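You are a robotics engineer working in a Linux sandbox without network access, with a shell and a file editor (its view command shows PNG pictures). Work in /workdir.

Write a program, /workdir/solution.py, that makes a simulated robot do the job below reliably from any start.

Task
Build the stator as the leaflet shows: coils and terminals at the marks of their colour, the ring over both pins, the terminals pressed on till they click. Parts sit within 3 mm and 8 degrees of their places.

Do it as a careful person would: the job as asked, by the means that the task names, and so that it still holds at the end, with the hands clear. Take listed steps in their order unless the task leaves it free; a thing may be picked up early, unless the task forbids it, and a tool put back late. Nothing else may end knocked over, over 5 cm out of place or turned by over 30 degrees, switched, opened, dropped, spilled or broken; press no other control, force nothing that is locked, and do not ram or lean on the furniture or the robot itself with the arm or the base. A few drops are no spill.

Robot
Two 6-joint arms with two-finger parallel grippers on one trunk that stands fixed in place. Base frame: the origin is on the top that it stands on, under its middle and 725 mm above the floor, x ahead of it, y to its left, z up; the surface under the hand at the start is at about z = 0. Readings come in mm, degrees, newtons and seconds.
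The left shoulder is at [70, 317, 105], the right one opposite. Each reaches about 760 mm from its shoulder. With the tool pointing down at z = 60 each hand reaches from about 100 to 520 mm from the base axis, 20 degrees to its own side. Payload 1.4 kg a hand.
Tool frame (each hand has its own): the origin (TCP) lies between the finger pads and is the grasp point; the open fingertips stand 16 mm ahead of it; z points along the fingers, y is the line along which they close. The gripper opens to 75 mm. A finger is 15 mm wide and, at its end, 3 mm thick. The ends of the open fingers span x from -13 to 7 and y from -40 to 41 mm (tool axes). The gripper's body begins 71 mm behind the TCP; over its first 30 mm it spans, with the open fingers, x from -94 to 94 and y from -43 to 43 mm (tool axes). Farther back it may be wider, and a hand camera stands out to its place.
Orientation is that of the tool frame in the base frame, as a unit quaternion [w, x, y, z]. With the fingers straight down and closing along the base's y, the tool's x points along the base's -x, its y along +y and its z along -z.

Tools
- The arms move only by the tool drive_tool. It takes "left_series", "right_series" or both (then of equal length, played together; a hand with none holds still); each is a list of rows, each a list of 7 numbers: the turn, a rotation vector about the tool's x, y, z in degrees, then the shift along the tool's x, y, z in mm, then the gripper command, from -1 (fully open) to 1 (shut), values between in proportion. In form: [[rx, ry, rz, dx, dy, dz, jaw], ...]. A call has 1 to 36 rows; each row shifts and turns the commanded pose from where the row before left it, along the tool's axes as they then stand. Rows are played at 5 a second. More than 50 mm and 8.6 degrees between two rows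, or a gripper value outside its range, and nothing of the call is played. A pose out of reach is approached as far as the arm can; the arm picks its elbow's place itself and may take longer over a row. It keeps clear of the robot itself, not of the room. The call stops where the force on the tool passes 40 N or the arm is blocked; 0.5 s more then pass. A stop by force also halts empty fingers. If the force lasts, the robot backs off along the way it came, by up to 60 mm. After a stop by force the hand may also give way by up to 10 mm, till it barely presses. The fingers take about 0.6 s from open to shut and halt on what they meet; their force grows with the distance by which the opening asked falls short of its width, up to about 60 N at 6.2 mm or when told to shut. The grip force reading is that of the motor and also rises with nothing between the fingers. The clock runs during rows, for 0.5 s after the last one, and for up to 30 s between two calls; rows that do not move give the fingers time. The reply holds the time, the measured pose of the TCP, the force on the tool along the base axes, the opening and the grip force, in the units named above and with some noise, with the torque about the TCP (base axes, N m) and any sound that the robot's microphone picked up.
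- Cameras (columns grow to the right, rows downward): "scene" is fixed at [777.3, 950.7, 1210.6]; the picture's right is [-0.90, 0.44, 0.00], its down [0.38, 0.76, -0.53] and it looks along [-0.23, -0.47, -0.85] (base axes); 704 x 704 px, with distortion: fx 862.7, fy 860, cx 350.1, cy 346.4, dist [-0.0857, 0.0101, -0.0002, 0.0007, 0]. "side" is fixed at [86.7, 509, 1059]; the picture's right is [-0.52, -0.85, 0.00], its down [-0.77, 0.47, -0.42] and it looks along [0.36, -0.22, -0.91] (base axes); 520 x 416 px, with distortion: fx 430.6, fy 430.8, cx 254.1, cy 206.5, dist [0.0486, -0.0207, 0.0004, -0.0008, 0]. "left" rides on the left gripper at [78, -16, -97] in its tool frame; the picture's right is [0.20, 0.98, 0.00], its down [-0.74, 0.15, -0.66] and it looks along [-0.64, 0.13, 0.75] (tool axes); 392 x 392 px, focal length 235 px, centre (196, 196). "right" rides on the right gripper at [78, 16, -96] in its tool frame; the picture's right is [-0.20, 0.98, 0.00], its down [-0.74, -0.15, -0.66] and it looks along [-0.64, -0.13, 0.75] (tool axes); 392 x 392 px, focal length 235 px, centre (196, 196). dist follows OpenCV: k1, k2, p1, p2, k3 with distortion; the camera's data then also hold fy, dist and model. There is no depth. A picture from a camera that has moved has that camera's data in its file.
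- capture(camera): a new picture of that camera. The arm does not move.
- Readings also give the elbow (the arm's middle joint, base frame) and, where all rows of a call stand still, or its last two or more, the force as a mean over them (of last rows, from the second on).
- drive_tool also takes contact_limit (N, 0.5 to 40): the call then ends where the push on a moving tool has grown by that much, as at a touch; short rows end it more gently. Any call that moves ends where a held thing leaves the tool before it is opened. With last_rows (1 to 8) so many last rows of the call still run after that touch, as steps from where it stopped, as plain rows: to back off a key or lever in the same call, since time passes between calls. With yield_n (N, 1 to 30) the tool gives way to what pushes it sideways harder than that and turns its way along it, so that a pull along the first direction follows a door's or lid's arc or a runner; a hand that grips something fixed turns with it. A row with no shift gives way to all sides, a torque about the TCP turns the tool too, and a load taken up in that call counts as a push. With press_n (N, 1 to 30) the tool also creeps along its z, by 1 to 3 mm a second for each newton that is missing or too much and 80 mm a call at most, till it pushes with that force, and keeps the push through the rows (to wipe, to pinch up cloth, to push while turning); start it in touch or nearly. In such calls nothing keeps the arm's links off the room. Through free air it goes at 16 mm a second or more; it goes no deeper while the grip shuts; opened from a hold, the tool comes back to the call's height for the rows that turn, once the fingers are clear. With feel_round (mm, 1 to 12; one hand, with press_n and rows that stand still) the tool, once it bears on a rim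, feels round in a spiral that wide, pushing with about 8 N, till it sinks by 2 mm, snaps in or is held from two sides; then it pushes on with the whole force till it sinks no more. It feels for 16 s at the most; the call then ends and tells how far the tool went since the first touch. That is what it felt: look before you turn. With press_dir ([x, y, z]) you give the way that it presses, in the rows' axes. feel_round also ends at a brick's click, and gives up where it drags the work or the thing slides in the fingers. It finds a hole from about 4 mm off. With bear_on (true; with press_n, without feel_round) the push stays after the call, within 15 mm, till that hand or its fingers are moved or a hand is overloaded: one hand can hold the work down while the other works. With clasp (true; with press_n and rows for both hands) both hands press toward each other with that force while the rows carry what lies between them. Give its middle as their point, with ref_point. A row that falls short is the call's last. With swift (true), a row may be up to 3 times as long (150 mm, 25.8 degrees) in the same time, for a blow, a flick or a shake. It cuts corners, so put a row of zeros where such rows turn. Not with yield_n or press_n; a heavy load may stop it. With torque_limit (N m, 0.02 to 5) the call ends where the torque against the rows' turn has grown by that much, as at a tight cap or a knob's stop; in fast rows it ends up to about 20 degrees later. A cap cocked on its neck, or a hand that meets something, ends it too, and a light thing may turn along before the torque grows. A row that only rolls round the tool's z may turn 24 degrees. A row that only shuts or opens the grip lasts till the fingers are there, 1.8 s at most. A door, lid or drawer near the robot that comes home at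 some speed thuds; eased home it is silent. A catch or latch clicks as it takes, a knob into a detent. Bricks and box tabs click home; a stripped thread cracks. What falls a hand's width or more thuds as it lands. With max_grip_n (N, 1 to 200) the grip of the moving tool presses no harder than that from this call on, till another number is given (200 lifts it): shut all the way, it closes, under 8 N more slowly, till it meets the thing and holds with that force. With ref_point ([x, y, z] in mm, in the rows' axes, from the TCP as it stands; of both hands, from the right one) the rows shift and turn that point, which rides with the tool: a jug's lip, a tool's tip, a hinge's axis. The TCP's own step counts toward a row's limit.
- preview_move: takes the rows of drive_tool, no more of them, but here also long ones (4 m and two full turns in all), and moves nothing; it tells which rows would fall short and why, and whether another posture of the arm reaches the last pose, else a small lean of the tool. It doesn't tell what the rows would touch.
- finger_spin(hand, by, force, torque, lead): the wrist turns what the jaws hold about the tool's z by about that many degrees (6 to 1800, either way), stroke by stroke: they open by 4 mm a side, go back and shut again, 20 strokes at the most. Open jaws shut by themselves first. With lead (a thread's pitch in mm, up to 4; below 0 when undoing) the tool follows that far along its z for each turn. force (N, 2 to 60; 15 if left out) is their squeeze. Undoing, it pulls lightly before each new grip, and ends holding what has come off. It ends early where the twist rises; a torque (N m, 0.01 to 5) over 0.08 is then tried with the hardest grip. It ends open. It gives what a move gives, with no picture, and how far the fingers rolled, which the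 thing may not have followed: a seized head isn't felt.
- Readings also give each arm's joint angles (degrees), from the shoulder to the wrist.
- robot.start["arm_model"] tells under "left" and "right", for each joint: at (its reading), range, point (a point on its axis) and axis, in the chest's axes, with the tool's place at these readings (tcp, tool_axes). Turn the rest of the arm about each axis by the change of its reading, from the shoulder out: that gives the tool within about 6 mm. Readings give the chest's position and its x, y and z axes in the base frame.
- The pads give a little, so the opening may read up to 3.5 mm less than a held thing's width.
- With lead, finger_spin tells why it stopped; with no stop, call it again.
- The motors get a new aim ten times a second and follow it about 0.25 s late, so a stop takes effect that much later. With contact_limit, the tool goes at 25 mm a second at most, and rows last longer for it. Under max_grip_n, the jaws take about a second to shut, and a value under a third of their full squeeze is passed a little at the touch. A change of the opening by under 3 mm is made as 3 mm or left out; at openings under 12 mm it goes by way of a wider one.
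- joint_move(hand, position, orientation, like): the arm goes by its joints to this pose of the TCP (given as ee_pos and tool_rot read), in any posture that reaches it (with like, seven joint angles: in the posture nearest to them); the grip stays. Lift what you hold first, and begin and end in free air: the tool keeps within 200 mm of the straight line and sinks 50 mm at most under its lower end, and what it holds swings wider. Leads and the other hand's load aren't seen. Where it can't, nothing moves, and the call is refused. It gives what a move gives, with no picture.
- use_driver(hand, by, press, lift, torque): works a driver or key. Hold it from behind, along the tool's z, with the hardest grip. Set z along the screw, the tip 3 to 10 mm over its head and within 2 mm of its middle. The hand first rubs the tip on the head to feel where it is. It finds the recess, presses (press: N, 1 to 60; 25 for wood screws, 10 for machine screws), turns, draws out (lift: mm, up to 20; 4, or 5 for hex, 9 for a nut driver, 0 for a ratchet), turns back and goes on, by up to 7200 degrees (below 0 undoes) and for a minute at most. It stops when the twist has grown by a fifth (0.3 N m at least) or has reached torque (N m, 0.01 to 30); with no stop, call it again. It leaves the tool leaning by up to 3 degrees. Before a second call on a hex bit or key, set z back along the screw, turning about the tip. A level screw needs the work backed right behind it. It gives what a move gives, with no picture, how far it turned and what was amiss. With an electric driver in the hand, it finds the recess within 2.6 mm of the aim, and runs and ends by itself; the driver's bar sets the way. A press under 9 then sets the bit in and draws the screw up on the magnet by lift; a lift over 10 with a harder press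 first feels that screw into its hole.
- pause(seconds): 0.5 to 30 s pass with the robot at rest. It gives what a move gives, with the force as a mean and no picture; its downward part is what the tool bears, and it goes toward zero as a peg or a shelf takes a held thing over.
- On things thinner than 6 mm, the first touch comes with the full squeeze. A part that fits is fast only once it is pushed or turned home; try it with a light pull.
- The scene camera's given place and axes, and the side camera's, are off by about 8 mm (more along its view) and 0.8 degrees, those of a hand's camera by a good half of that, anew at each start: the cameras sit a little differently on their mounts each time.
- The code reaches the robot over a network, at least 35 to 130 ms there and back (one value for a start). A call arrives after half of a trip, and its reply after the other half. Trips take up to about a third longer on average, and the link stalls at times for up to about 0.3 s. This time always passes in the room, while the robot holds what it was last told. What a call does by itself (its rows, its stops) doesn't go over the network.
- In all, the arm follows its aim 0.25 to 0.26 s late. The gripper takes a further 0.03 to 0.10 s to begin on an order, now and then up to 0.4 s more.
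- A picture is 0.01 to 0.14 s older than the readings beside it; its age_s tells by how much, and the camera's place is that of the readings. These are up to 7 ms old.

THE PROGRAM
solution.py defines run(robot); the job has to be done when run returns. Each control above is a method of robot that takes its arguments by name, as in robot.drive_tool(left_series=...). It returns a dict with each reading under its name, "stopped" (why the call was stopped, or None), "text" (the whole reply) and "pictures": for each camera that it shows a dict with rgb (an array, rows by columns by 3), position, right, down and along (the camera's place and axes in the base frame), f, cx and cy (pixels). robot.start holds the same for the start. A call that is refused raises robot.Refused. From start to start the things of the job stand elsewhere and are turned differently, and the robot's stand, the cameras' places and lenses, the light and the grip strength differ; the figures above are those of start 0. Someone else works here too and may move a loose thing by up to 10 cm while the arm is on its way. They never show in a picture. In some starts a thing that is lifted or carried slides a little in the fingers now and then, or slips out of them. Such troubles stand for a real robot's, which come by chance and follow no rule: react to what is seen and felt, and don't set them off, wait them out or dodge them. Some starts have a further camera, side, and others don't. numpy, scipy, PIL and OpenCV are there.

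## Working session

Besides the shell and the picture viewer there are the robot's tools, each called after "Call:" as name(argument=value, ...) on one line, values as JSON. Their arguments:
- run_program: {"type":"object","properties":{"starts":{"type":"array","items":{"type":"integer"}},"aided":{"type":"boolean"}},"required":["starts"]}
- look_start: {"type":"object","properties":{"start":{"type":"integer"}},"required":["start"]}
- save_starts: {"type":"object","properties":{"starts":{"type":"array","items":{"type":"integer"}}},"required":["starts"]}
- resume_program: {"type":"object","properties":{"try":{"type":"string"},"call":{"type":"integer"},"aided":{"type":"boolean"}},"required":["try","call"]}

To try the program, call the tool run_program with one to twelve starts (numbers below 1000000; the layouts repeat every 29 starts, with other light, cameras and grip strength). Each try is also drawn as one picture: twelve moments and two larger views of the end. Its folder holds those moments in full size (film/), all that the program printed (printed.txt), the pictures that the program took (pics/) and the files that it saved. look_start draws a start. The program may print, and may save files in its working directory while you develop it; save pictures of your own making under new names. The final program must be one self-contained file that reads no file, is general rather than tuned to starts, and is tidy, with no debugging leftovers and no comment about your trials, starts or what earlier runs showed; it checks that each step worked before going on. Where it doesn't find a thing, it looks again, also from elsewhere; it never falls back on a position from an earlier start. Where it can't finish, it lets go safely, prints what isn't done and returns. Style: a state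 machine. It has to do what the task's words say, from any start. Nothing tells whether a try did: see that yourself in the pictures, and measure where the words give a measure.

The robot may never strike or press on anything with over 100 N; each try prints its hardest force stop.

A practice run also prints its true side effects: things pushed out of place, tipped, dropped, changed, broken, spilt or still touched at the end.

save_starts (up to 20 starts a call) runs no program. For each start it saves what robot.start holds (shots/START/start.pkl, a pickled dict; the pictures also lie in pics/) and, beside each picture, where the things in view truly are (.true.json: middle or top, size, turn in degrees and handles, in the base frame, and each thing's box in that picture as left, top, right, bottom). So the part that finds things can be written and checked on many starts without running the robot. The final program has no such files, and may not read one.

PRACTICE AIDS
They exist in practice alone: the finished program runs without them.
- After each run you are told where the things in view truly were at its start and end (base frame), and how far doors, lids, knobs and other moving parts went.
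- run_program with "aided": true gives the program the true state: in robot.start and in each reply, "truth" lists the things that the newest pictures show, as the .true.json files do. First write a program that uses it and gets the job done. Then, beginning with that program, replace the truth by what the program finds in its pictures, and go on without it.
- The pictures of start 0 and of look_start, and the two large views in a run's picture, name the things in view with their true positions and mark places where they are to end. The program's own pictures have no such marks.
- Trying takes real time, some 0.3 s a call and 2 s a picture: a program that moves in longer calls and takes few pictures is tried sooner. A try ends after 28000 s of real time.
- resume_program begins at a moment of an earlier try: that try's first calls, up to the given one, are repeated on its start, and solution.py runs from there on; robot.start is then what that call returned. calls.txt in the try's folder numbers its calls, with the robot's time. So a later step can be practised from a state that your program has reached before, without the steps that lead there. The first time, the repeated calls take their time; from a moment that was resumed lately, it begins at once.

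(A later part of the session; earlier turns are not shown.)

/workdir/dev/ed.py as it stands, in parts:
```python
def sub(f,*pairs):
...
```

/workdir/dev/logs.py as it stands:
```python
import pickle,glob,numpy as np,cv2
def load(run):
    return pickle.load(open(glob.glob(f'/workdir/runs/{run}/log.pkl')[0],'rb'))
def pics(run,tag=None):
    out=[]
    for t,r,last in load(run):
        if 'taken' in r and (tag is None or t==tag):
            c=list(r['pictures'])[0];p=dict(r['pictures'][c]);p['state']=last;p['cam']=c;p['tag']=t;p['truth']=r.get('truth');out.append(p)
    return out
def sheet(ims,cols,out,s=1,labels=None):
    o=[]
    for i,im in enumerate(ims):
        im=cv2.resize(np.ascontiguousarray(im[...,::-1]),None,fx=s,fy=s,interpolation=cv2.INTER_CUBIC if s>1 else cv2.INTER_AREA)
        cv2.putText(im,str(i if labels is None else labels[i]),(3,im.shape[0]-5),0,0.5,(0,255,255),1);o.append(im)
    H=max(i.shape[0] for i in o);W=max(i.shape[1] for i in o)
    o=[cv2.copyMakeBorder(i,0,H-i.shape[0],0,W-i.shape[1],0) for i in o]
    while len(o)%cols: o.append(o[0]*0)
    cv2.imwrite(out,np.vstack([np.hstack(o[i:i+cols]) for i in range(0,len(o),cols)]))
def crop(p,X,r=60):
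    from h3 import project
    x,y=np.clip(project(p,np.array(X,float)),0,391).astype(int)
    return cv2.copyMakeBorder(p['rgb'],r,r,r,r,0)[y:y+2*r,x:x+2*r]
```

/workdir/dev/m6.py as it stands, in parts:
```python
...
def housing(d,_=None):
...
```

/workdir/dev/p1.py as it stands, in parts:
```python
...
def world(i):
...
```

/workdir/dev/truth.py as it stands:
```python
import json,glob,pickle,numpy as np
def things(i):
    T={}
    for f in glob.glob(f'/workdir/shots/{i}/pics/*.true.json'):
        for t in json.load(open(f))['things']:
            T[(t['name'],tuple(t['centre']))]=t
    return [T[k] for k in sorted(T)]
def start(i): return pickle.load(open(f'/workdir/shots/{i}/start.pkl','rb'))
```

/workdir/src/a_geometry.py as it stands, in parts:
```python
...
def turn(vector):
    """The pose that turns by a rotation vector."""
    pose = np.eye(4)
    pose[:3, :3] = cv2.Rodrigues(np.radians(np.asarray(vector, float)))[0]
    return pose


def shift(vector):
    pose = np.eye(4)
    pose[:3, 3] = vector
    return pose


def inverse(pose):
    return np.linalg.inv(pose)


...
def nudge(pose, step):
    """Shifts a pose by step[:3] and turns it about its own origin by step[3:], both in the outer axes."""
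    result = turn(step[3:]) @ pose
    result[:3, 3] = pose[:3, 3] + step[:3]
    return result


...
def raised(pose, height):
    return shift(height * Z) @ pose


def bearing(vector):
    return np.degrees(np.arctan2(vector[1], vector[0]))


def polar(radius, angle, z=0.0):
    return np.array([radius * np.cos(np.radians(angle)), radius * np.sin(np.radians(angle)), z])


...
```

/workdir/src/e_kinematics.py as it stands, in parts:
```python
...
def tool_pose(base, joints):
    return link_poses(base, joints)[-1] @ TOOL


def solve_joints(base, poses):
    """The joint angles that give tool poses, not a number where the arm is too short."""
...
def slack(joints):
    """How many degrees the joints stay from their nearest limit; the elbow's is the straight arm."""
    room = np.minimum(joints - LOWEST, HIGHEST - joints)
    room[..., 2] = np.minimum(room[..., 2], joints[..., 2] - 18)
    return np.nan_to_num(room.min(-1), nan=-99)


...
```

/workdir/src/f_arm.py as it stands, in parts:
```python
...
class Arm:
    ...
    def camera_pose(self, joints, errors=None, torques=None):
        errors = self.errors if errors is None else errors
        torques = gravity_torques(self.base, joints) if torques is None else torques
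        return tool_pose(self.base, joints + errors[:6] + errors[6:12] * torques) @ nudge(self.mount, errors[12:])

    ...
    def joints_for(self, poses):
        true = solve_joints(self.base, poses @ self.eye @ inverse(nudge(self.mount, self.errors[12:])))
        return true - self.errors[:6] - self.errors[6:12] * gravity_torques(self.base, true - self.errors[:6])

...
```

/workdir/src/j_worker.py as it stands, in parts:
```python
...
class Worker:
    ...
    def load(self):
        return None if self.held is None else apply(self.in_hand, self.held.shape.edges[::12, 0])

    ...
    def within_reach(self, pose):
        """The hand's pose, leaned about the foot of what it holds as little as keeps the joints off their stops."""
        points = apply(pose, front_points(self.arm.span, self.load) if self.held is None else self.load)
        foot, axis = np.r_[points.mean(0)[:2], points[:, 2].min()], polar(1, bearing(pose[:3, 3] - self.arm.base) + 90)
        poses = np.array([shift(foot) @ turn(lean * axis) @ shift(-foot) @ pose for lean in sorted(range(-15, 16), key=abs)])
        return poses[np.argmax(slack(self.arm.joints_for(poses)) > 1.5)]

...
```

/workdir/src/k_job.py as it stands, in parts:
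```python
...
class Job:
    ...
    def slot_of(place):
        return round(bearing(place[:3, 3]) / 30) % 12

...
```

```bash
cd /workdir; cat src/k_job.py
```

```text
# ---------------------------------------------------------------------------------------------- the job

STEPS = [("coil", colour, 4) for colour in COLOURS] + [("ring", RED, 1)] + [("terminal", colour, 1) for colour in (YELLOW, RED, BLUE)]
PATIENCE = 30


class Job:
    """The state machine. Each state is a method that returns the next one, and a Trouble in any leads to recover."""

    def __init__(self, robot):
        self.robot = robot
        self.world = World()
        self.arms = [Arm(robot, side) for side in ("left", "right")]
        self.arm = self.worker = None
        self.cameras, self.views = {}, []
        self.places = {}
        self.part = self.move = None
        self.promise = np.ones(self.world.cells.shape[:2])
        self.most_placed = self.effort = self.pushes = 0
        self.coils_checked = False

    def run(self, state=None):
        """The effort counts the steps since the job last got on; where it passes the patience, the job is given up."""
        state = state or self.fold_arms
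        while state:
            note("STATE", state.__name__)
            try:
                state = state()
            except (Trouble, self.robot.Refused) as trouble:
                print(f"Trouble: {trouble}.")
                state = self.recover if self.world.leaflet is not None else self.fold_arms
                self.effort += 1 if self.world.leaflet is not None else 12
                if self.effort > PATIENCE + 4:
                    state = self.give_up

    # ------------------------------------------------------------------ getting to know the bench

    def fold_arms(self):
        for arm in self.arms:
            arm.drive([np.array([arm.aim[0], *FOLDS[0], 0, arm.aim[5]])])
        return self.find_bench

    def fixed_view(self, name, pose=None, bodies=()):
        return View(self.robot.capture(camera=name)["pictures"][name], pose, bodies)

    def find_bench(self):
        """Finds the housing roughly, gives the work to the nearer arm and swings the other away."""
        world = self.world
        views = {name: self.fixed_view(name) for name in ("scene", "side") if name in self.robot.start["pictures"]}
        found = {name: find_housing(view) for name, view in views.items()}
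        score, world.housing = max(found.values(), key=lambda item: item[0])
        for swing, arm in itertools.product((0, -40, 40, -80), self.arms):
            if score < 4:
                arm.drive([np.array([swing * np.sign(arm.base[1]), *FOLDS[0], 0, 0])] * 2)
                score, world.housing = max((score, world.housing), find_housing(arm.look()), key=lambda item: item[0])
        note("housing", score, [item[0] for item in found.values()], world.housing[:3, 3])
        self.cameras = {name: (views[name], pose if norm(pose[:3, 3] - world.housing[:3, 3]) < 60 else None) for name, (_, pose) in found.items()}
        self.arm, idle = sorted(self.arms, key=lambda arm: norm(arm.base - world.housing[:3, 3]))
        idle.drive([np.array([50 * np.sign(idle.base[1]), *FOLDS[0], 0, 0])])
        world.stand, world.idle_arm = self.arm.base, idle_blocks(idle)
        self.worker = Worker(self.arm, world)
        return self.overview

    def overview(self):
        """Looks at the housing from high up, and finds the leaflet beyond it."""
        world, worker, arm = self.world, self.worker, self.arm
        middle, outward = world.housing[:3, 3], bearing(world.housing[:3, 3] - arm.base)
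        for point, distance in ((middle, 320), *((middle + polar(150, outward + side, 60), 420) for side in (40, -40))):
            with suppress(Trouble):
                self.views.append(worker.look_at(point, distance))
                housing = worker.see_housing(self.views[-1])
                if housing is not None:
                    worker.learn(self.views[-1], housing)
        if not arm.sightings:
            raise Trouble("the housing isn't found")
        for view, housing in self.cameras.values():
            if housing is not None:
                view.pose = shift(world.housing[:3, 3] - housing[:3, 3]) @ view.pose
        fixed = [view for view, housing in self.cameras.values() if housing is not None]
        score, leaflet = find_leaflet([arm.placed(view) for view in self.views] + fixed, world.housing)
        note("leaflet", score, leaflet[:3, 3], bearing(leaflet[:3, 0]))
        world.leaflet = leaflet
        return self.calibrate

    def calibrate(self):
        """Looks at the housing in many postures, to learn where the readings lead, where the fingers are and where the pins are."""
        world, worker, arm = self.world, self.worker, self.arm
        views, pins = [], np.zeros(2)
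        for distance, width in zip((240, 240, 200, 200, 170, 170, 170, 200, 170), itertools.cycle((20, 55, 32, 10, 70))):
            arm.open_to(width)
            joints, steepness = worker.viewpoints(apply(world.housing, RIM * Z), distance)
            joints = joints[steepness > 0.6]
            if not len(joints):
                continue
            known = np.array([sighting[0] for sighting in arm.sightings] + [arm.aim])
            novelty = norm((joints[:, None] - known) * [1, 1, 1, 1, 1.5, 0.7], axis=-1).min(1)
            with suppress(Trouble):
                worker.travel(joints[(novelty - norm(joints - arm.aim, axis=1) / 8).argmax()])
            views.append(worker.look())
            housing = worker.see_housing(views[-1])
            if housing is not None:
                shots = [(views[-1].among([(housing_shape(), housing)]), pins_shape())]
                pins += [fit_pose(shots, housing @ turn(yaw * Z), [0.3] * 6, (2,))[1] for yaw in (0, 180)]
                worker.learn(views[-1], housing)
        if pins[1] > pins[0]:
            world.housing = world.housing @ turn(180 * Z)
            arm.sightings = [(joints, seen @ turn(180 * Z)) for joints, seen in arm.sightings]
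        share = arm.calibrate_fingers(views)
        note("calibrated", len(arm.sightings), pins, share, arm.errors, difference(arm.eye, arm.mount), world.housing[:3, 3])
        for view in self.views + views:
            world.observe(arm.placed(view))
        self.views = []
        return self.survey

    def wanting(self, kind, colour, placed=False):
        """How many parts of a sort aren't yet known for sure, or aren't yet placed."""
        needed = next((step[2] for step in STEPS if step[:2] == (kind, colour)), 0)
        return needed - sum((part.kind, part.colour) == (kind, colour) and (part.placed if placed else part.sure) for part in self.world.parts)

    def all_known(self):
        return all(self.wanting(kind, colour) <= 0 for kind, colour, _ in STEPS)

    def near(self, place, radius):
        return np.exp(-(norm(self.world.cells[..., :2] - place[:2], axis=-1) / radius) ** 2)

    def hints(self):
        """For each cell of the bench, how likely a missing part is there: near where one was lost, or at a speck of colour."""
        world = self.world
        hints = 0.02 * self.near(world.housing[:3, 3], 500)
        for name, (first, _) in self.cameras.items():
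            view = self.fixed_view(name, first.pose, world.bodies() + [(labels_shape(), world.housing)])
            tints = view.likeness[..., :3].sum(-1) * view.uncovered()
            specks = tints * (cv2.dilate(cv2.blur(tints, (41, 41)), np.ones((41, 41))) < 0.4)
            specks, green = (sample(image, view.project(world.cells + 15 * Z)) for image in
                             (cv2.GaussianBlur(specks, (0, 0), 3), cv2.blur(view.likeness[..., TABLE], (5, 5))))
            hints += specks * cv2.erode(cv2.dilate(np.uint8(green > 0.6), np.ones((25, 25))), np.ones((27, 27)))
        hints = hints * self.promise + sum(0.1 * self.near(place, 110) for place in world.lost)
        return hints * ramp(norm(world.cells - self.arm.base, axis=-1), 950, 600) * ramp(norm(world.cells - world.housing[:3, 3], axis=-1), 800, 500)

    def survey(self):
        """Looks wherever the top hasn't been seen well lately, until all parts are known."""
        world = self.world
        hints, fresh = self.hints(), 1
        for _ in range(14):
            if self.all_known():
                break
            doubts = sum(0.2 * self.near(part.place, 30) for part in world.parts if not part.sure)
            merit = cv2.GaussianBlur((hints + doubts) * fresh * ramp(world.detail, 0.9, 0.6), (0, 0), 7)
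            point = world.cells.reshape(-1, 3)[merit.argmax()]
            fresh *= 1 - 0.9 * self.near(point, 110)
            self.promise *= 1 - 0.5 * self.near(point, 110)
            with suppress(Trouble):
                world.observe(self.worker.look_at(point, 230))
            note("survey", point, len(world.parts), sum(part.sure for part in world.parts))
        if self.all_known():
            world.parts = [part for part in world.parts if part.sure]
        world.lost = []
        return self.choose

    def search(self):
        """Starts the survey anew, because a part isn't where it was."""
        self.world.detail[:] = 0
        self.effort += 4
        return self.survey

    # ------------------------------------------------------------------ fetching

    def free_places(self, kind, colour):
        """Where a part of this sort may go, as poses in the housing's frame."""
        if kind == "coil":
            taken = [self.slot_of(place) for part, place in self.places.items() if part.placed and part.kind == "coil"]
            return np.array([slot_pose(slot) for slot in range(12) if slot_colour(slot) == colour and slot not in taken])
        ring = shift(COIL_TOP * Z)
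        return ring[None] if kind == "ring" else ring @ post_pose(colour) @ spin(2, np.arange(0, 360, 15.0))

    @staticmethod
    def slot_of(place):
        return round(bearing(place[:3, 3]) / 30) % 12

    def release_poses(self, part):
        """A coil is let go a little above its place, since the fingers have no room lower down."""
        return raised(self.world.housing, 4 * (part.kind == "coil")) @ self.free_places(part.kind, part.colour)

    def choose(self):
        """Picks the next part in the leaflet's order, the handiest of its sort."""
        world = self.world
        placed = sum(part.placed for part in world.parts)
        if placed > self.most_placed:
            self.most_placed, self.effort = placed, 0
        if self.effort > PATIENCE:
            return self.give_up
        for kind, colour, _ in STEPS:
            if kind != "coil" and not self.coils_checked:
                return self.check_coils
            if self.wanting(kind, colour, placed=True) > 0:
                parts = [part for part in world.loose(kind, colour) if part.sure or part.failures < 2]
                if not parts or world.lost and not self.all_known():
                    return self.search
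                moves = [plan_move(world, self.arm, part, self.release_poses(part), False) for part in parts]
                costs = [(move.cost if move else 20) + 10 * part.failures + 50 * (not part.sure) for move, part in zip(moves, parts)]
                self.part = parts[np.argmin(costs)]
                return self.fetch
        return self.check_all

    def fetch(self):
        worker, part = self.worker, self.part
        self.effort += 1
        if part.detail < 1 or not part.sure:
            sort = str(part)
            worker.look_closely(part)
            if str(part) != sort:
                return self.choose
        self.move = worker.hover(part, self.release_poses(part))
        if self.move is None:
            worker.drag(part)
            return self.choose
        worker.take(part, self.move)
        if self.move.goal is None:
            return self.set_down
        self.places[part] = self.free_places(part.kind, part.colour)[self.move.goal]
        self.pushes = 0
        return {"coil": self.insert_coil, "ring": self.lay_ring, "terminal": self.fit_terminal}[part.kind]

    def set_down(self):
        """Sets the held part down on the bench, to take it again with a better grasp."""
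        worker, arm, part, move = self.worker, self.arm, self.part, self.move
        worker.travel_to(raised(move.pose, HOVER) @ inverse(worker.in_hand))
        worker.check_hold(worker.look())
        stopped = worker.carry(raised(move.pose, 9), contact_limit=12) or worker.carry(raised(move.pose, -5), mm=3, contact_limit=5)
        note("set down", bool(stopped), difference(arm.pose @ worker.in_hand, move.pose), arm.read("ft_force"))
        worker.let_go(move.grasp.opening)
        arm.grip(move.grasp.opening + 16)
        worker.inspect(worker.look(), part)
        return self.choose

    # ------------------------------------------------------------------ fitting

    def aim(self):
        """Measures the held part and the housing in one picture. Returns the part's place as this posture has it."""
        worker = self.worker
        view = worker.look()
        worker.check_hold(view)
        housing = worker.see_housing(view, (4, 4, 4, 1, 1, 1))
        if housing is None:
            raise Trouble("the housing can't be made out")
        note("housing", difference(housing, self.world.housing))
        place = housing @ self.places[self.part]
        if self.part.kind == "terminal":
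            place = worker.see_ring(view, housing) @ shift(-COIL_TOP * Z) @ self.places[self.part]
            place = place @ turn(bearing((inverse(place) @ self.part.pose)[:3, 0]) * Z)
        hand = raised(place, 5) @ inverse(worker.in_hand)
        if angle_between(hand[:3, 2], -Z) > 24 or not slack(self.arm.joints_for(hand)) > 0:
            raise Trouble(f"the {self.part} has turned in the fingers")
        return place

    def bring_over(self, height):
        """Carries the held part to that height over its place. Returns the place."""
        worker = self.worker
        worker.travel_to(raised(self.world.housing @ self.places[self.part], height) @ inverse(worker.in_hand))
        return self.aim()

    def line_up(self, place, height):
        """Holds the part just over its place, as exactly as picture and joints allow. Returns the place."""
        self.worker.settle(raised(place, height + 1) @ inverse(self.worker.in_hand), 2)
        place = self.aim()
        if norm(self.offset(place)[:2]) > 0.9 or norm(self.offset(place)[3:]) * self.part.shape.radius > 50:
            self.worker.settle(raised(place, height) @ inverse(self.worker.in_hand))
        note("lined up", self.offset(place))
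        return place

    def offset(self, place):
        """How far the held part lies from a place by the readings, in that place's axes."""
        return difference(inverse(place) @ self.arm.pose @ self.worker.in_hand, np.eye(4))

    def slide_in(self, place, clear, down, enough):
        """Lowers the held part from the height clear to the height down; where it stops over enough, it feels for the way in."""
        worker = self.worker
        for attempt in range(4):
            place = self.line_up(place, clear)
            worker.carry(raised(place, down), mm=4, contact_limit=8)
            note("in", self.offset(place))
            if self.offset(place)[2] > enough:
                worker.press(5, 6)
                note("leant", self.offset(place))
            if self.offset(place)[2] > enough and self.part.kind == "terminal" and not attempt:
                worker.correct_range(place[2, 3] + SOCKET_DEPTH)
            elif self.offset(place)[2] > enough:
                worker.press(8, 2, feel_round=3 + attempt)
                note("felt", self.offset(place))
            if self.offset(place)[2] < enough:
                return
            worker.lift(clear + 4 - self.offset(place)[2])
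        raise Trouble(f"the {self.part} doesn't go in")

    def insert_coil(self):
        """Lowers the coil between its neighbours a little farther out, where the gap is wider, and then into its slot."""
        worker, slot = self.worker, self.slot_of(self.places[self.part])
        place = self.bring_over(72)
        if any(part.placed and abs(wrap(30 * (self.slot_of(other) - slot))) == 30 for part, other in self.places.items()):
            worker.settle(place @ shift([4, 0, 56]) @ inverse(worker.in_hand), 1.3)
            if worker.carry(place @ shift([4, 0, 42]), mm=4, contact_limit=10) and self.offset(place)[2] > 47:
                raise Trouble(f"the {self.part} meets its neighbour")
        self.slide_in(place, 34, 4, 16)
        worker.let_go(self.move.grasp.width + 5)
        return self.check_seat

    def lay_ring(self):
        self.slide_in(self.bring_over(34), 18, -3, 6)
        self.worker.let_go(self.move.grasp.width + 8)
        return self.check_seat

    def fit_terminal(self):
        worker, arm = self.worker, self.arm
        clicks, place = arm.clicks, self.bring_over(36)
        self.slide_in(place, 16, -1, 6)
        for force in (15, 25, 30):
            if arm.clicks == clicks:
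                worker.press(force, 8)
                note("pressed", self.offset(place), arm.clicks - clicks)
        self.part.clicked = arm.clicks > clicks
        worker.let_go(self.move.grasp.width + 8)
        return self.check_seat

    # ------------------------------------------------------------------ checking

    def measure(self, views, part):
        """The part as views of the housing show it at or over its place, or None."""
        world, place = self.world, self.world.housing @ self.places[part]
        sigma = (2, 2, 5, 2, 2, 2) if part.kind == "ring" else (0.5, 0.5, 5, 2, 2, 2)
        lifts = (0, 4, 9, 16, 24, 30) if part.kind == "coil" else (0, 4, 9, 14)
        fits = [refined(view.among(world.bodies(part)), replace(part, pose=raised(place, lift)), sigma, (3, 2, 1.5))
                for view in views for lift in lifts]
        if part.kind == "ring":
            fits += [seek_ring(view.among(world.bodies(part)), place) for view in views]
        best = max(fits, key=lambda fit: fit.quality, default=None)
        note("MEASURE", part, best and difference(inverse(place) @ best.pose, np.eye(4)), [round(fit.quality) for fit in fits])
        return best if best and best.quality else None

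    def housing_views(self, *views):
        """The views that show the housing, placed by it."""
        found = [(view, self.worker.see_housing(view, (4, 4, 4, 1, 1, 1))) for view in views]
        return [view.moved(self.world.housing @ inverse(housing)) for view, housing in found if housing is not None]

    def judge(self, part, found, too_high):
        """Takes a measured part as placed, has it pushed home, or gives it back to the loose ones. Returns the next state."""
        world, place = self.world, self.world.housing @ self.places[part]
        self.part, part.placed, part.detail = part, False, 0.0
        if found is None:
            world.lose(part)
            return self.search
        part.pose = found.pose
        offset = difference(inverse(place) @ found.pose, np.eye(4))
        lined_up = norm(offset[:2]) < 2.5 and norm(offset[3:5]) < 7 and (part.kind == "terminal" or abs(offset[5]) < 6)
        if part.kind == "terminal" and self.pushes and offset[2] < 1.5:
            part.clicked = part.clicked or self.pushes > 1
        if lined_up and offset[2] < too_high and (part.clicked or part.kind != "terminal"):
            part.pose, part.placed, part.sure = place, True, True
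        elif lined_up and offset[2] < {"coil": 26, "ring": 10, "terminal": 10}[part.kind] and self.pushes < 3:
            return self.push_home
        else:
            part.failures += 1
        return self.choose

    def check_seat(self):
        """Looks whether the part that was let go sits in its place, from elsewhere too if it doesn't seem so."""
        worker, part = self.worker, self.part
        place = self.world.housing @ self.places[part]
        part.pose = place
        found = self.measure(self.housing_views(worker.look()), part)
        if found is None or norm(found.place - place[:3, 3]) > 3:
            found = self.measure(self.housing_views(worker.look_at(place[:3, 3], 170)), part)
        return self.judge(part, found, 3)

    def push_home(self):
        worker, part = self.worker, self.part
        self.pushes += 1
        clicks = self.arm.clicks
        points = {"coil": [[1, 0, 25.5]], "terminal": [[0, 0, 14]], "ring": [polar(54, -75, RING_TOP - COIL_TOP)]}[part.kind]
        worker.push_down(apply(part.pose, points[0]), 30 if part.kind == "terminal" else 12)
        part.clicked = part.clicked or self.arm.clicks > clicks
        return self.check_seat

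    def check_parts(self, parts, too_high):
        """Measures placed parts from two sides. Returns the next state if one of them isn't home."""
        self.effort += 3
        middle = apply(self.world.housing, COIL_TOP * Z)
        views = self.housing_views(self.worker.look_at(middle, 190), self.worker.look_at(middle, 190, anew=True))
        for part in parts:
            found = self.measure(views, part)
            if found is None or norm(found.place - part.place) > too_high:
                self.part, self.pushes = part, 0
                return self.check_seat
        return None

    def check_coils(self):
        state = self.check_parts([part for part in self.world.parts if part.placed], 3)
        self.coils_checked = state is None
        return state or self.choose

    def check_all(self):
        return self.check_parts([part for part in self.world.parts if part.placed and part.kind != "coil"], 3) or self.finish

    # ------------------------------------------------------------------ trouble and the end

    def recover(self):
        """Lifts the hand clear, and sets aside what it holds."""
        worker, arm, part = self.worker, self.arm, self.part
        if part and not part.placed:
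            part.detail, part.failures = 0.0, part.failures + 1
        if arm.pose[2, 3] < 150:
            worker.lift(45)
        if part in self.places and part not in self.world.parts and norm(apply(inverse(self.world.housing), part.place)[:2]) < 80:
            self.world.parts.append(part)
            return self.check_seat
        if not worker.held:
            return self.choose
        worker.check_hold(worker.look())
        self.move = plan_rest(self.world, arm, part, replace(self.move.grasp, pose=inverse(worker.in_hand)))
        return self.set_down if self.move else self.give_up

    def give_up(self):
        """Sets down what the hand still holds, and says what isn't done."""
        worker = self.worker
        with suppress(Trouble, self.robot.Refused):
            if worker and worker.held:
                worker.lift(-3 - flying_height(self.arm, self.arm.aim, self.arm.span, worker.load), contact_limit=5)
                worker.let_go(self.arm.width + 10)
        for kind, colour, _ in STEPS:
            if self.wanting(kind, colour, placed=True) > 0:
                print(f"Not done: {self.wanting(kind, colour, placed=True)} x {Part(kind, colour, None)} not in place.")
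        if not any(self.wanting(kind, colour, placed=True) for kind, colour, _ in STEPS):
            print("Not done: the last look doesn't show all parts to be home.")
        return self.finish

    def finish(self):
        with suppress(Trouble, self.robot.Refused):
            if self.worker:
                self.worker.travel(np.array([self.arm.aim[0], *FOLDS[0], 0, 0]))
        return None


def run(robot):
    Job(robot).run()
```

```bash
cd /workdir; cat dev/build.py dev/ed.py dev/wrap.py dev/harness.py dev/st.py dev/lg dev/rp.py dev/mp.py dev/cal2.py; ls runs | tail -12
```

```text
import glob,sys
def text(): return '\n\n'.join(open(f).read().rstrip()+'\n' for f in sorted(glob.glob('/workdir/src/*.py')))
if __name__=='__main__': open('/workdir/solution.py','w').write(text())
def sub(f,*pairs):
    import glob
    p=glob.glob('/workdir/src/'+f+'_*.py')[0];s=open(p).read()
    for a,b in zip(pairs[::2],pairs[1::2]):
        if isinstance(a,tuple):
            i=s.index(a[0]);j=s.index(a[1],i) if a[1] else len(s);s=s[:i]+b+s[j:]
        else:
            assert s.count(a)==1,(f,s.count(a),a);s=s.replace(a,b)
    open(p,'w').write(s)
import sys;sys.path.insert(0,'/workdir/dev')
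from harness import *
def run(robot): go(robot)
"""dev wrapper: records calls, logs to file, pickles the job"""
import sys,time,pickle,traceback,builtins,os,glob
import S
from S import *
from rec import Rec,extra
def snapshot(job,name):
    keep=[(o,o.robot) for o in [job]+job.arms];views=(getattr(job,'views',None),)
    for o,_ in keep: o.robot=None
    job.views=[];cams=job.cameras;job.cameras={k:(copy.copy(v),h) for k,(v,h) in cams.items()}
    for v,_ in job.cameras.values(): v.__dict__.pop('likeness',None);v.rgb=None
    pickle.dump(job,open(name,'wb'))
    for o,r in keep: o.robot=r
    job.views=views[0];job.cameras=cams
def _shape_reduce(s): return (tuple,())
def go(robot,body=None,resume=None):
    r=Rec(robot);f=open('log.txt','w');t0=time.time();base=resume[1] if resume else 0
    def pr(*a):
        tt=next((x[2]['time_s'] for x in r.log[::-1] if 'time_s' in x[2]),0)
        if a[0]=='STATE':
            if a[1] in('choose','fetch','set_down','insert_coil','lay_ring','fit_terminal'): snapshot(job,'snap_%d_%s.pkl'%(base+len(r.log)-1,a[1]))
            if a[1]=='choose': return
        builtins.print('[%d %.0fs p%d]'%(base+len(r.log)-1,tt,sum(x[0]=='capture' for x in r.log)),*['%.2f'%x if isinstance(x,(float,np.floating)) else np.array2string(x,precision=1) if isinstance(x,np.ndarray) and x.size<7 else x for x in a],file=f,flush=True)
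    S.note=pr;S.print=lambda *a:pr('PRINT',*a);state=None
    if resume:
        job=pickle.load(open(glob.glob('/workdir/runs/%s*/snap_%d_%s.pkl'%resume)[0],'rb'))
        for o in [job]+job.arms: o.robot=r
        state=getattr(job,resume[2])
    else: job=S.Job(r)
    try: body(job,pr) if body else job.run(state)
    except BaseException: pr(traceback.format_exc())
    finally:
        pr('end real %.0f cpu %.0f'%(time.time()-t0,time.process_time()));r.save();snapshot(job,'snap_end.pkl')
"""st.py RUN : short account of each start"""
import sys,glob,re
for d in sorted(glob.glob(f'/workdir/runs/{sys.argv[1]}*')) if len(sys.argv)==2 else [x for a in sys.argv[1:] for x in glob.glob(f'/workdir/runs/{a}*')]:
    try: T=open(d+'/log.txt').read()
    except OSError: continue
    L=T.splitlines();c=lambda k:sum(k in l for l in L)
    print('==',d.split('/')[-1],L[-1][:70],'| fetch',c('STATE fetch'),'set_down',c('STATE set_down'),'drag',c('raked'),'felt',c('] felt'),'surveys',c('] survey'),'push',c('STATE push_home'),'barred',c('barred'))
    for l in L:
        if re.search(r'PRINT|Error|passed its limit|blocked|out of reach',l): print('  ',l[:150].replace('PRINT ','').replace('STOPPED ',''))
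#!/bin/bash
# lg RUN from to [exclude]
awk -F'[][ ]' -v a=$2 -v b=$3 '$2>=a && $2<=b' /workdir/runs/$1*/log.txt | grep -v -E "${4:-settle|lower|STATE fetch|] housing}" | sed 's/stopped in row/row/; s/: the force on the tool changed by as much as was asked; the commanded pose now l[ie]*//' | cut -c1-170
"""replay: job=at(run,call) runs the present code on the recorded replies, from the last snapshot before call"""
from viz import *
import S,pickle,glob,sys,re,os
from logs import sheet
from t2 import views
class Stop(BaseException): pass
class Fake:
    def __init__(s,L,i,end): s.L,s.i,s.end,s.start=L,i,end,L[0][2]
    Refused=type('R',(Exception,),{})
    def __getattr__(s,n):
        if n.startswith('_'): raise AttributeError(n)
        def g(**kw):
            if s.i>=s.end or s.i+1>=len(s.L): raise Stop
            s.i+=1;assert s.L[s.i][0]==n,(s.i,n,s.L[s.i][0]);return s.L[s.i][2]
        return g
def folder(run): return glob.glob(f'/workdir/runs/{run}*')[0]
_R={}
def rec(run):
    if run not in _R: _R[run]=pickle.load(open(folder(run)+'/rec.pkl','rb'))
    return _R[run]
def show(*a): print(*['%.2f'%x if isinstance(x,(float,np.floating)) else np.array2string(x,precision=1) if isinstance(x,np.ndarray) and x.size<7 else x for x in a])
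def at(run,call,verbose=False,first=None):
    L=rec(run);snaps=sorted((int(m[1]),m[2]!='choose',m[2],f) for f in glob.glob(folder(run)+'/snap_*_*.pkl') for m in [re.search(r'snap_(\d+)_(\w+)\.pkl',f)] if int(m[1])<=(call if first is None else first))
    S.note=show if verbose else lambda *a:None
    if snaps:
        i,_,st,f=snaps[-1];job=pickle.load(open(f,'rb'));r=Fake(L,i,call)
        for o in [job]+job.arms: o.robot=r
        st=getattr(job,st)
    else: job=S.Job(Fake(L,0,call));st=None
    try: job.run(st)
    except Stop: pass
    return job
def pcall(run,p): return [i for i,x in enumerate(rec(run)) if x[0]=='capture'][p-1]
def atp(run,p,after=True,**k):
    """job just after (or before) picture p was dealt with, and the view"""
    job=at(run,pcall(run,p)-(not after),**k);return job,views(job.arm,rec(run)[:pcall(run,p)+1])[p]
def parts(job):
    for p in job.world.parts: print('%-16s'%p,p.place.round(1),p.pose[2,:3].round(2),round(bearing(p.pose[:3,0])),'q%.0f d%.2f'%(p.quality,p.detail),'placed'*p.placed,p.failures or '')
def ov(job,v,s=2): return overlay(v,[(p.shape,p.pose) for p in job.world.parts]+[(housing_shape(),job.world.housing)],s)
def save(ims,cols=None,s=1):
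    if os.path.exists('/workdir/v/a.png'): os.remove('/workdir/v/a.png')
    sheet(ims,cols or len(ims),'/workdir/v/a.png',s)
def path_of(run,call):
    job=at(run,call-1);arm=job.arm;L=rec(run);rows=np.array(L[call][1][arm.side+'_series']);P=[tool_pose(arm.base,arm.aim)]
    for r in rows: P.append(P[-1]@shift(r[3:6])@turn(r[:3]))
    return job,solve_joints(arm.base,np.array(P))
def show_path(run,c,world=None):
    job,J=path_of(run,c);arm=job.arm;ob=Obstacles(world or job.world);r=rec(run)[c][2]
    print(c,r.get('stopped'),r[arm.side+'_ee_pos'],r[arm.side+'_joint angles'])
    for j in J:
        h=arm.hand_pose(j);w=round(arm.span)
        print(j.round(),h[:3,3].round(),h[:3,2].round(1),'tips',[round(float(ob.depth(h,tip_points(w),l))) for l in range(3)],'hand',[round(float(ob.depth(h,hand_points(w),l))) for l in range(4)],np.round(travel_depth(arm,ob,j,w)))
    return job
from rp import *
def snap(run,c,st='*'): 
    job=pickle.load(open(sorted(glob.glob(folder(run)+f'/snap_{c}_{st}.pkl' if c!='end' else folder(run)+'/snap_end.pkl'))[-1],'rb'));return job
def hmap(job,centre,r=300,but=(),marks=(),s=2):
    ob=Obstacles(job.world,*but);H=ob.maps[0]
    im=cv2.applyColorMap(np.uint8(np.clip(np.sqrt(H/120)*255,0,255)),cv2.COLORMAP_TURBO)[...,::-1].copy()
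    px=lambda p:tuple(((np.array(p[:2])-MAP_LOW)/2).astype(int).tolist())
    cv2.circle(im,px(job.arm.base),24,(255,255,255),1)
    for m in marks: cv2.circle(im,px(m),2,(255,255,255),-1)
    x,y=px(centre);R=r//2;im=cv2.copyMakeBorder(im,R,R,R,R,0)[y:y+2*R,x:x+2*R]
    return cv2.resize(im[::-1],None,None,s,s,0)
from S import *
import pickle
D=pickle.load(open('cal1.pkl','rb'))
def cam(base,mount,J,e,T): return shift(base)@nudge(np.eye(4),np.r_[0,0,e[20],e[18:20],0])@shift(-base)@tool_pose(base,J+e[:6]+e[6:12]*T)@nudge(mount,e[12:18])
def fit(d,extra,coils,U=USUAL_ERRORS,SP=ERROR_SPREAD):
    base,mount,e0,sg,H,C=d;J,seen=map(np.array,zip(*sg));T=gravity_torques(base,J);rim=shift(RIM*Z)
    C=[c for c in C if abs(c[3][:2,2]).max()<0.05]
    _,ix=np.unique(np.array([c[0] for c in C]).round(-1),axis=0,return_index=True);C=[C[i] for i in ix]
    CJ=np.array([c[0] for c in C]);CS=np.array([c[1] for c in C]);CZ=np.array([c[2] for c in C]);CT=gravity_torques(base,CJ)
    def parts(v):
        g=inverse(nudge(H,np.array([*v[21:23],0,0,0,v[23]]))@rim)@cam(base,mount,J,v,T)@seen@rim
        P=cam(base,mount,CJ,v,CT)@CS
        return g[:,:3,3],Rotation.from_matrix(g[:,:3,:3]).as_rotvec(degrees=True),P[:,2,3]-CZ,np.degrees(P[:,:2,2])
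    def f(v):
        a,b,c,t=parts(v)
        return np.r_[a.ravel()/.5,b.ravel()/.25,(v[:18]-U)/SP,v[18:21]/extra,coils*c/0.8,coils*t.ravel()/.5]
    r=least_squares(f,np.r_[e0,0,0,0,0,0,0],loss='soft_l1',f_scale=2,x_scale='jac')
    a,b,c,t=parts(r.x);rms=lambda x:np.sqrt((x**2).mean())
    return r.x,'cost %.0f H %.2f %.2f | coil z mean %.1f rms %.2f max %.1f tilt %.2f'%(r.cost,rms(a),rms(b),c.mean(),rms(c),abs(c).max(),rms(t))
if __name__=='__main__':
  for run,d in D.items():
    print(run)
    for extra,coils in (([1e-3]*3,0),([1,1,1e-3],0),([1e-3]*3,1),([1,1,1e-3],1),([1,1,5],1)):
        x,s=fit(d,np.array(extra),coils);print('  ',extra[0],extra[2],coils,s,x[18:21],x[1:4],x[7:11])
020_start3
020_start7
021_start0
021_start1
021_start3
021_start7
022_start3
023_start3
024_start0
024_start1
024_start21
024_start7
```

```bash
cd /workdir/dev; cat S.py; python3 - <<'E'
from ed import sub
sub('f',
("# What makes the camera lie","class Arm:"),
'''# What makes the camera lie elsewhere than it is read: the joints' offsets, their sag per N m, the camera's seat, the stand's tilt.
USUAL_ERRORS = np.r_[0, 0, 0, 0, 0, 0, 0, 0.05, 0.09, 0.45, 0.7, 0, 0, 0, 0, 0, 0, 0, 0, -0.75]
ERROR_SPREAD = np.r_[0.3, 2, 2, 2, 2, 2, 0.01, 0.05, 0.07, 0.3, 0.3, 0.01, 5, 5, 5, 0.4, 0.4, 0.4, 0.25, 0.4]


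''',
'''        return tool_pose(self.base, joints + errors[:6] + errors[6:12] * torques) @ nudge(self.mount, errors[12:])
''','''        return self.tilt(errors) @ tool_pose(self.base, joints + errors[:6] + errors[6:12] * torques) @ nudge(self.mount, errors[12:18])

    def tilt(self, errors):
        return shift(self.base) @ turn([*errors[18:20], 0]) @ shift(-self.base)
''',
'''        true = solve_joints(self.base, poses @ self.eye @ inverse(nudge(self.mount, self.errors[12:])))
''','''        true = solve_joints(self.base, inverse(self.tilt(self.errors)) @ poses @ self.eye @ inverse(nudge(self.mount, self.errors[12:18])))
''',
"np.array([*values[18:20], 0, 0, 0, values[20]])","np.array([*values[20:22], 0, 0, 0, values[22]])",
"self.camera_pose(joints, values[:18], torques)","self.camera_pose(joints, values[:20], torques)",
"(values[:18] - USUAL_ERRORS)","(values[:20] - USUAL_ERRORS)",
"self.errors = values[:18]","self.errors = values[:20]")
E
python3 st.py 024; ./lg 024_start7 0 100000 | grep -n -B12 -m1 "out of reach"
```

```text
import glob as _g
for _f in sorted(_g.glob('/workdir/src/*.py')): exec(compile(open(_f).read(),_f,'exec'))
np.set_printoptions(suppress=True,precision=2,linewidth=200)
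def note(*a): pass
== 024_start0 [1067 1384s p202] end real 1118 cpu 206 | fetch 30 set_down 12 drag 0 felt 5 surveys 29 push 0 barred 1
   [880 1122s p165] Trouble: the red terminal isn't where it was.
== 024_start1 [707 827s p135] end real 588 cpu 140 | fetch 34 set_down 6 drag 0 felt 0 surveys 16 push 0 barred 0
   [227 311s p51] Trouble: the yellow coil has slipped out.
   [410 517s p83] Trouble: the yellow coil has slipped out.
   [638 775s p122] Trouble: there is no way to take the ring.
   [643 779s p123] Trouble: there is no way to take the ring.
   [648 782s p124] Trouble: there is no way to take the ring.
   [653 786s p125] Trouble: there is no way to take the ring.
   [658 790s p126] Trouble: there is no way to take the ring.
   [663 794s p127] Trouble: there is no way to take the ring.
   [668 797s p128] Trouble: there is no way to take the ring.
   [673 801s p129] Trouble: there is no way to take the ring.
   [678 804s p130] Trouble: there is no way to take the ring.
   [683 808s p131] Trouble: there is no way to take the ring.
   [688 811s p132] Trouble: there is no way to take the ring.
   [693 815s p133] Trouble: there is no way to take the ring.
   [698 818s p134] Trouble: there is no way to take the ring.
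   [703 822s p135] Trouble: there is no way to take the ring.
   [705 824s p135] Not done: 1 x ring not in place.
   [705 824s p135] Not done: 1 x yellow terminal not in place.
   [705 824s p135] Not done: 1 x red terminal not in place.
   [705 824s p135] Not done: 1 x blue terminal not in place.
== 024_start21 [345 480s p71] end real 362 cpu 98 | fetch 25 set_down 2 drag 0 felt 0 surveys 14 push 0 barred 0
   [340 473s p71] Trouble: the camera can't get there.
   [342 475s p71] Trouble: the camera can't get there.
   [342 475s p71] Trouble: the camera can't get there.
   [342 475s p71] Trouble: the camera can't get there.
   [342 475s p71] Trouble: the camera can't get there.
   [342 475s p71] Trouble: the camera can't get there.
   [342 475s p71] Trouble: the camera can't get there.
   [342 475s p71] Trouble: the camera can't get there.
   [342 475s p71] Trouble: the camera can't get there.
   [342 475s p71] Trouble: the camera can't get there.
   [342 475s p71] Trouble: the camera can't get there.
   [342 475s p71] Trouble: the camera can't get there.
   [342 475s p71] Trouble: the camera can't get there.
   [342 475s p71] Trouble: the camera can't get there.
   [342 475s p71] Trouble: the camera can't get there.
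   [342 475s p71] Trouble: the camera can't get there.
   [342 475s p71] Not done: 1 x yellow coil not in place.
   [342 475s p71] Not done: 4 x blue coil not in place.
   [342 475s p71] Not done: 1 x ring not in place.
   [342 475s p71] Not done: 1 x yellow terminal not in place.
   [342 475s p71] Not done: 1 x red terminal not in place.
   [342 475s p71] Not done: 1 x blue terminal not in place.
== 024_start7 [703 805s p139] end real 555 cpu 137 | fetch 24 set_down 11 drag 3 felt 0 surveys 31 push 0 barred 0
   [144 212s p37] Trouble: the red coil has slipped out.
   [369 466s p77] Trouble: a pose is out of reach.
   [397 493s p82] Trouble: a pose is out of reach.
   [425 516s p87] Trouble: a pose is out of reach.
   [453 539s p92] Trouble: a pose is out of reach.
   [481 563s p97] Trouble: a pose is out of reach.
   [509 586s p102] Trouble: a pose is out of reach.
   [537 610s p107] Trouble: a pose is out of reach.
   [565 633s p112] Trouble: a pose is out of reach.
   [593 657s p117] Trouble: a pose is out of reach.
   [599 661s p118] Trouble: the yellow coil has slipped out.
   [642 732s p132] Trouble: there is no way to take the yellow coil.
   [647 737s p133] Trouble: there is no way to take the yellow coil.
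   [700 803s p139] Not done: 1 x yellow coil not in place.
   [700 803s p139] Not done: 4 x blue coil not in place.
   [700 803s p139] Not done: 1 x ring not in place.
   [700 803s p139] Not done: 1 x yellow terminal not in place.
   [700 803s p139] Not done: 1 x red terminal not in place.
   [700 803s p139] Not done: 1 x blue terminal not in place.
132-[344 438s p73] hold 96.54 [-0.6 -0.   0.3 -0.   0.6 -0.8] 31.60
133-[344 438s p73] in hand [ 0.8 -0.   0.3 -0.   0.6 -0.8]
134-[344 438s p73] STATE set_down
135-[348 443s p74] hold 124.54 [-0.9 -0.1  0.8  0.1 -0.2 -0.1] 31.60
136-[351 446s p74] STOPPED row 5 (right hand) [ 1.  -0.1 -0.4]
137-[351 446s p74] set down True [-1.1  0.8  6.4 -0.3  0.1  0.1] [ 1.  -0.1 -0.4]
138-[356 451s p75] take yellow coil [ -68.3 -610.8   30.7] [0. 0. 1.] 160.06 132.27 grasp 13 0 1.13 [  5.2  -1.6  19.  -45.6 -20.1 -83.5]
139-[360 457s p76] take yellow coil [ -68.5 -610.8   32.2] [0. 0. 1.] 159.70 204.08 grasp 13 0 -0.44 [-0.3  0.2  1.6 -0.6 -0.1 -0.3]
140-[366 464s p76] shut 17.90 51.1 [ 0.1 -1.8  0.9]
141-[369 466s p77] hold 185.19 [ 0.3 -0.1 -0.1 -0.1  0.3  0.3] 17.90
142-[369 466s p77] in hand [ 0.8 -0.1 -0.9 -0.1  0.3  0.3]
143-[369 466s p77] STATE insert_coil
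144:[369 466s p77] PRINT Trouble: a pose is out of reach.
```

```bash
cd /workdir/dev; cat >> mp.py <<'E'
_snap=snap
def snap(*a):
    job=_snap(*a)
    for arm in job.arms:
        if len(arm.errors)==18: arm.errors=np.r_[arm.errors,0,0]
    return job
E
cat > t.py <<'E'
from mp import *
job=snap('024_start7',369,'insert_coil');w=job.worker;arm=job.arm
print(job.world.housing[:3,3],arm.base, job.slot_of(job.places[job.part]))
for h in (4,34,56,72,100):
    p=raised(job.world.housing@job.places[job.part],h)@inverse(w.in_hand)
    q=w.within_reach(p)
    print(h,p[:3,3],arm.joints_for(p),slack(arm.joints_for(p)),arm.joints_for(q))
    for lean in (-15,-10,-5,5,10,15):
        foot=p[:3,3]-[0,0,50];axis=polar(1,bearing(p[:3,3]-arm.base)+90)
        print('   ',lean,arm.joints_for(shift(foot)@turn(lean*axis)@shift(-foot)@p))
E
python3 t.py
```

```text
[ 216.09 -304.24    0.  ] [  60. -300.  105.] 3
4 [ 168.82 -304.63   81.12] [-22.72 -35.01 138.86  75.68   2.27 -65.15] 12.320964032824904 [-22.72 -35.01 138.86  75.68   2.27 -65.15]
    -15 [-39.08 -53.29 145.56  74.87  11.18 -49.76]
    -10 [-31.59 -47.46 143.46  74.61   7.13 -56.66]
    -5 [-26.42 -41.28 141.22  74.94   4.3  -61.53]
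    5 [-19.98 -28.77 136.42  76.73   0.77 -67.96]
    10 [-17.89 -22.62 133.9   78.04  -0.38 -70.21]
    15 [-16.26 -16.57 131.33  79.56  -1.27 -72.07]
34 [ 168.82 -304.63  111.12] [-22.72 -34.53 131.85  82.22   2.27 -65.15] 5.781305092436895 [-22.72 -34.53 131.85  82.22   2.27 -65.15]
    -15 [-39.08 -51.2  138.25  80.1   11.18 -49.76]
    -10 [-31.59 -45.91 136.19  80.34   7.13 -56.66]
    -5 [-26.42 -40.28 134.05  81.11   4.3  -61.53]
    5 [-19.98 -28.78 129.6   83.55   0.77 -67.96]
    10 [-17.89 -23.08 127.33  85.06  -0.38 -70.21]
    15 [-16.26 -17.45 125.05  86.71  -1.27 -72.07]
56 [ 168.82 -304.63  133.12] [-22.72 -33.69 126.46  86.77   2.27 -65.15] 1.2253634907183368 [-24.11 -35.91 127.3   86.27   3.01 -63.77]
    -15 [-39.08 -49.36 132.72  83.81  11.18 -49.76]
    -10 [-31.59 -44.4  130.68  84.36   7.13 -56.66]
    -5 [-26.42 -39.1  128.58  85.42   4.3  -61.53]
    5 [-19.98 -28.27 124.33  88.31   0.77 -67.96]
    10 [-17.89 -22.87 122.21  89.98  -0.38 -70.21]
    15 [-16.26 -17.54 120.11  91.74  -1.27 -72.07]
72 [ 168.82 -304.63  149.12] [-22.72 -32.86 122.4   90.     2.27 -65.15] -2.0048732752199783 [-22.72 -32.86 122.4   90.     2.27 -65.15]
    -15 [-39.08 -47.89 128.59  86.47  11.18 -49.76]
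    -10 [-31.59 -43.13 126.55  87.22   7.13 -56.66]
    -5 [-26.42 -38.05 124.48  88.48   4.3  -61.53]
    5 [-19.98 -27.65 120.34  91.69   0.77 -67.96]
    10 [-17.89 -22.46 118.31  93.47  -0.38 -70.21]
    15 [-16.26 -17.33 116.33  95.31  -1.27 -72.07]
100 [ 168.82 -304.63  177.12] [-22.72 -30.98 114.98  95.56   2.27 -65.15] -7.5645352990399175 [-22.72 -30.98 114.98  95.56   2.27 -65.15]
    -15 [-39.08 -45.05 121.13  91.11  11.18 -49.76]
    -10 [-31.59 -40.59 119.06  92.19   7.13 -56.66]
    -5 [-26.42 -35.84 117.    93.76   4.3  -61.53]
    5 [-19.98 -26.11 113.01  97.49   0.77 -67.96]
    10 [-17.89 -21.26 111.12  99.46  -0.38 -70.21]
    15 [-16.26 -16.46 109.31 101.47  -1.27 -72.07]
```

```bash
cd /workdir/dev; cat p1.py; ls; ls ../shots | wc -l; python3 -c "
import pickle
s=pickle.load(open('/workdir/shots/0/start.pkl','rb'))
for j in s['arm_model']['left']['joints'] if 'joints' in s['arm_model']['left'] else s['arm_model']['left']: print(j)
"
```

```text
from viz import *
from logs import sheet
import truth,pickle,time,sys
W=pickle.load(open('W.pkl','rb'))
def world(i):
    s=truth.start(i)
    class R: start=s
    w=World();sc,H,_,_=max(W[i],key=lambda a:a[0]);_,H2,_,L=max(W[i],key=lambda a:a[2])
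    if (inverse(H)@L)[1,3]>0: H=H@turn(180*Z)
    w.housing=H;w.stand=np.zeros(3);w.leaflet=shift(H[:3,3]-H2[:3,3])@L
    arms=sorted((Arm(R,h) for h in('left','right')),key=lambda a:norm(a.base-H[:3,3]))
    o=arms[1];o.aim=np.array([50*np.sign(o.base[1]),*FOLDS[0],0,0]);w.idle_arm=idle_blocks(o)
    for t in truth.things(i):
        n=t['name'].split();k=n[-1]
        if k not in('coil','ring','terminal'): continue
        c=0 if k=='ring' else ['red','yellow','blue'].index(n[0]);p=Part(k,c,None);x=np.array(t['centre']);h=t['foot_top_z'][1]-t['foot_top_z'][0]
        if k=='ring': p.pose=shift([*x[:2],0])@turn(t['yaw']*Z)@shift([-7,0,0])@turn(180*Z)
        elif k=='terminal': p.pose=resting(p.shape,X if h<20 else Z,x,[t['yaw']+180])[0]
        else: p.pose=resting(p.shape,Z if h>45 else (-X if h>34 else [.26,.97,0]),x,[t['yaw']],max(0,t['foot_top_z'][0]))[0]
        w.parts.append(p)
    for c,(_,Hc,_,_) in zip(('scene','side'),W[i]):
        v=View(s['pictures'][c]);v.pose=shift(H[:3,3]-Hc[:3,3])@v.pose;v.focal=v.focal;v=v.among(w.bodies());w.map_ground(v)
    w.green=w.seen.copy()
    w.seen+=0.011*(w.seen<=0.01);w.green+=0.011*(w.seen<0.0115)
    return w,arms[0]
if __name__=='__main__':
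  for i in map(int,sys.argv[1:]) if sys.argv[1:] else range(29):
    w,a=world(i);t=time.time();out=[]
    for c in range(3):
        slots=[k for k in range(12) if slot_colour(k)==c]
        while slots and w.loose('coil',c):
            G=np.array([w.housing@slot_pose(k,4) for k in slots])
            M=[(plan_move(w,a,p,G,False),p) for p in w.loose('coil',c)];M=[m for m in M if m[0] and m[0].cost<5]
            m,p=min(M,key=lambda m:m[0].cost) if M else (plan_move(w,a,w.loose('coil',c)[0],G),w.loose('coil',c)[0])
            n=0
            while m and m.goal is None and n<4: out.append('s%.0f'%m.cost);p.pose=m.pose;m=plan_move(w,a,p,G);n+=1
            if not m or m.goal is None: out.append('FAIL(%d,%d r%d)'%(*p.place[:2],norm(p.place[:2]-a.base[:2])));k=slots.pop()
            else: k=slots.pop(m.goal);out.append('%.0f'%m.cost)
            p.pose=w.housing@slot_pose(k);p.placed=True
    ring=w.housing@shift(COIL_TOP*Z)
    for p in w.loose('ring')+sorted(w.loose('terminal'),key=lambda p:p.colour!=1):
        G=ring[None] if p.kind=='ring' else ring@post_pose(p.colour)@spin(2,np.arange(0,360,15.))
        m=plan_move(w,a,p,G);n=0;out.append('|')
        while not m and n<3:
            d=plan_drag(w,a,p);n+=1
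            if not d: break
            out.append('d%d,l%d,z%d'%(norm(d[1]),angle_between(d[0][:3,2],-Z),(d[0]@[.6,0,16,1])[2]));p.pose=shift(d[1])@p.pose;m=plan_move(w,a,p,G)
        n=0
        while m and m.goal is None and n<4: out.append('s%.0f'%m.cost);p.pose=m.pose if p.kind=='ring' or m.pose[2,2]<.5 else resting(p.shape,Z,m.pose[:3,3],[0])[0];m=plan_move(w,a,p,G);n+=1
        out.append('FAIL(r%d)'%norm(p.place[:2]-a.base[:2]) if not m or m.goal is None else '%.0f'%m.cost);p.pose=G[0];p.placed=True
    print(i,' '.join(out),'%.0fs'%(time.time()-t),flush=True)
H.pkl
S.py
W.pkl
__pycache__
build.py
c1.py
cal1.pkl
cal1.py
cal2.py
cam.py
crop.py
e1.py
ed.py
explib.py
f1.pkl
f1.py
h1.pkl
h1.py
h2.py
h3.py
harness.py
j1.py
kin0.py
lg
logs.py
m1.pkl
m1.py
m2.pkl
m2.py
m3.py
m4.pkl
m4.py
m5.py
m6.pkl
m6.py
mont.py
mp.py
p1.py
p2.py
pv.py
rec.py
rp.py
st.py
t.py
t1.py
t2.py
t3.py
truth.py
tsh.pkl
viz.py
wrap.py
x.out
x.py
x_oom.py
33
at
range
point
axis
slides
tcp
tool_axes
```

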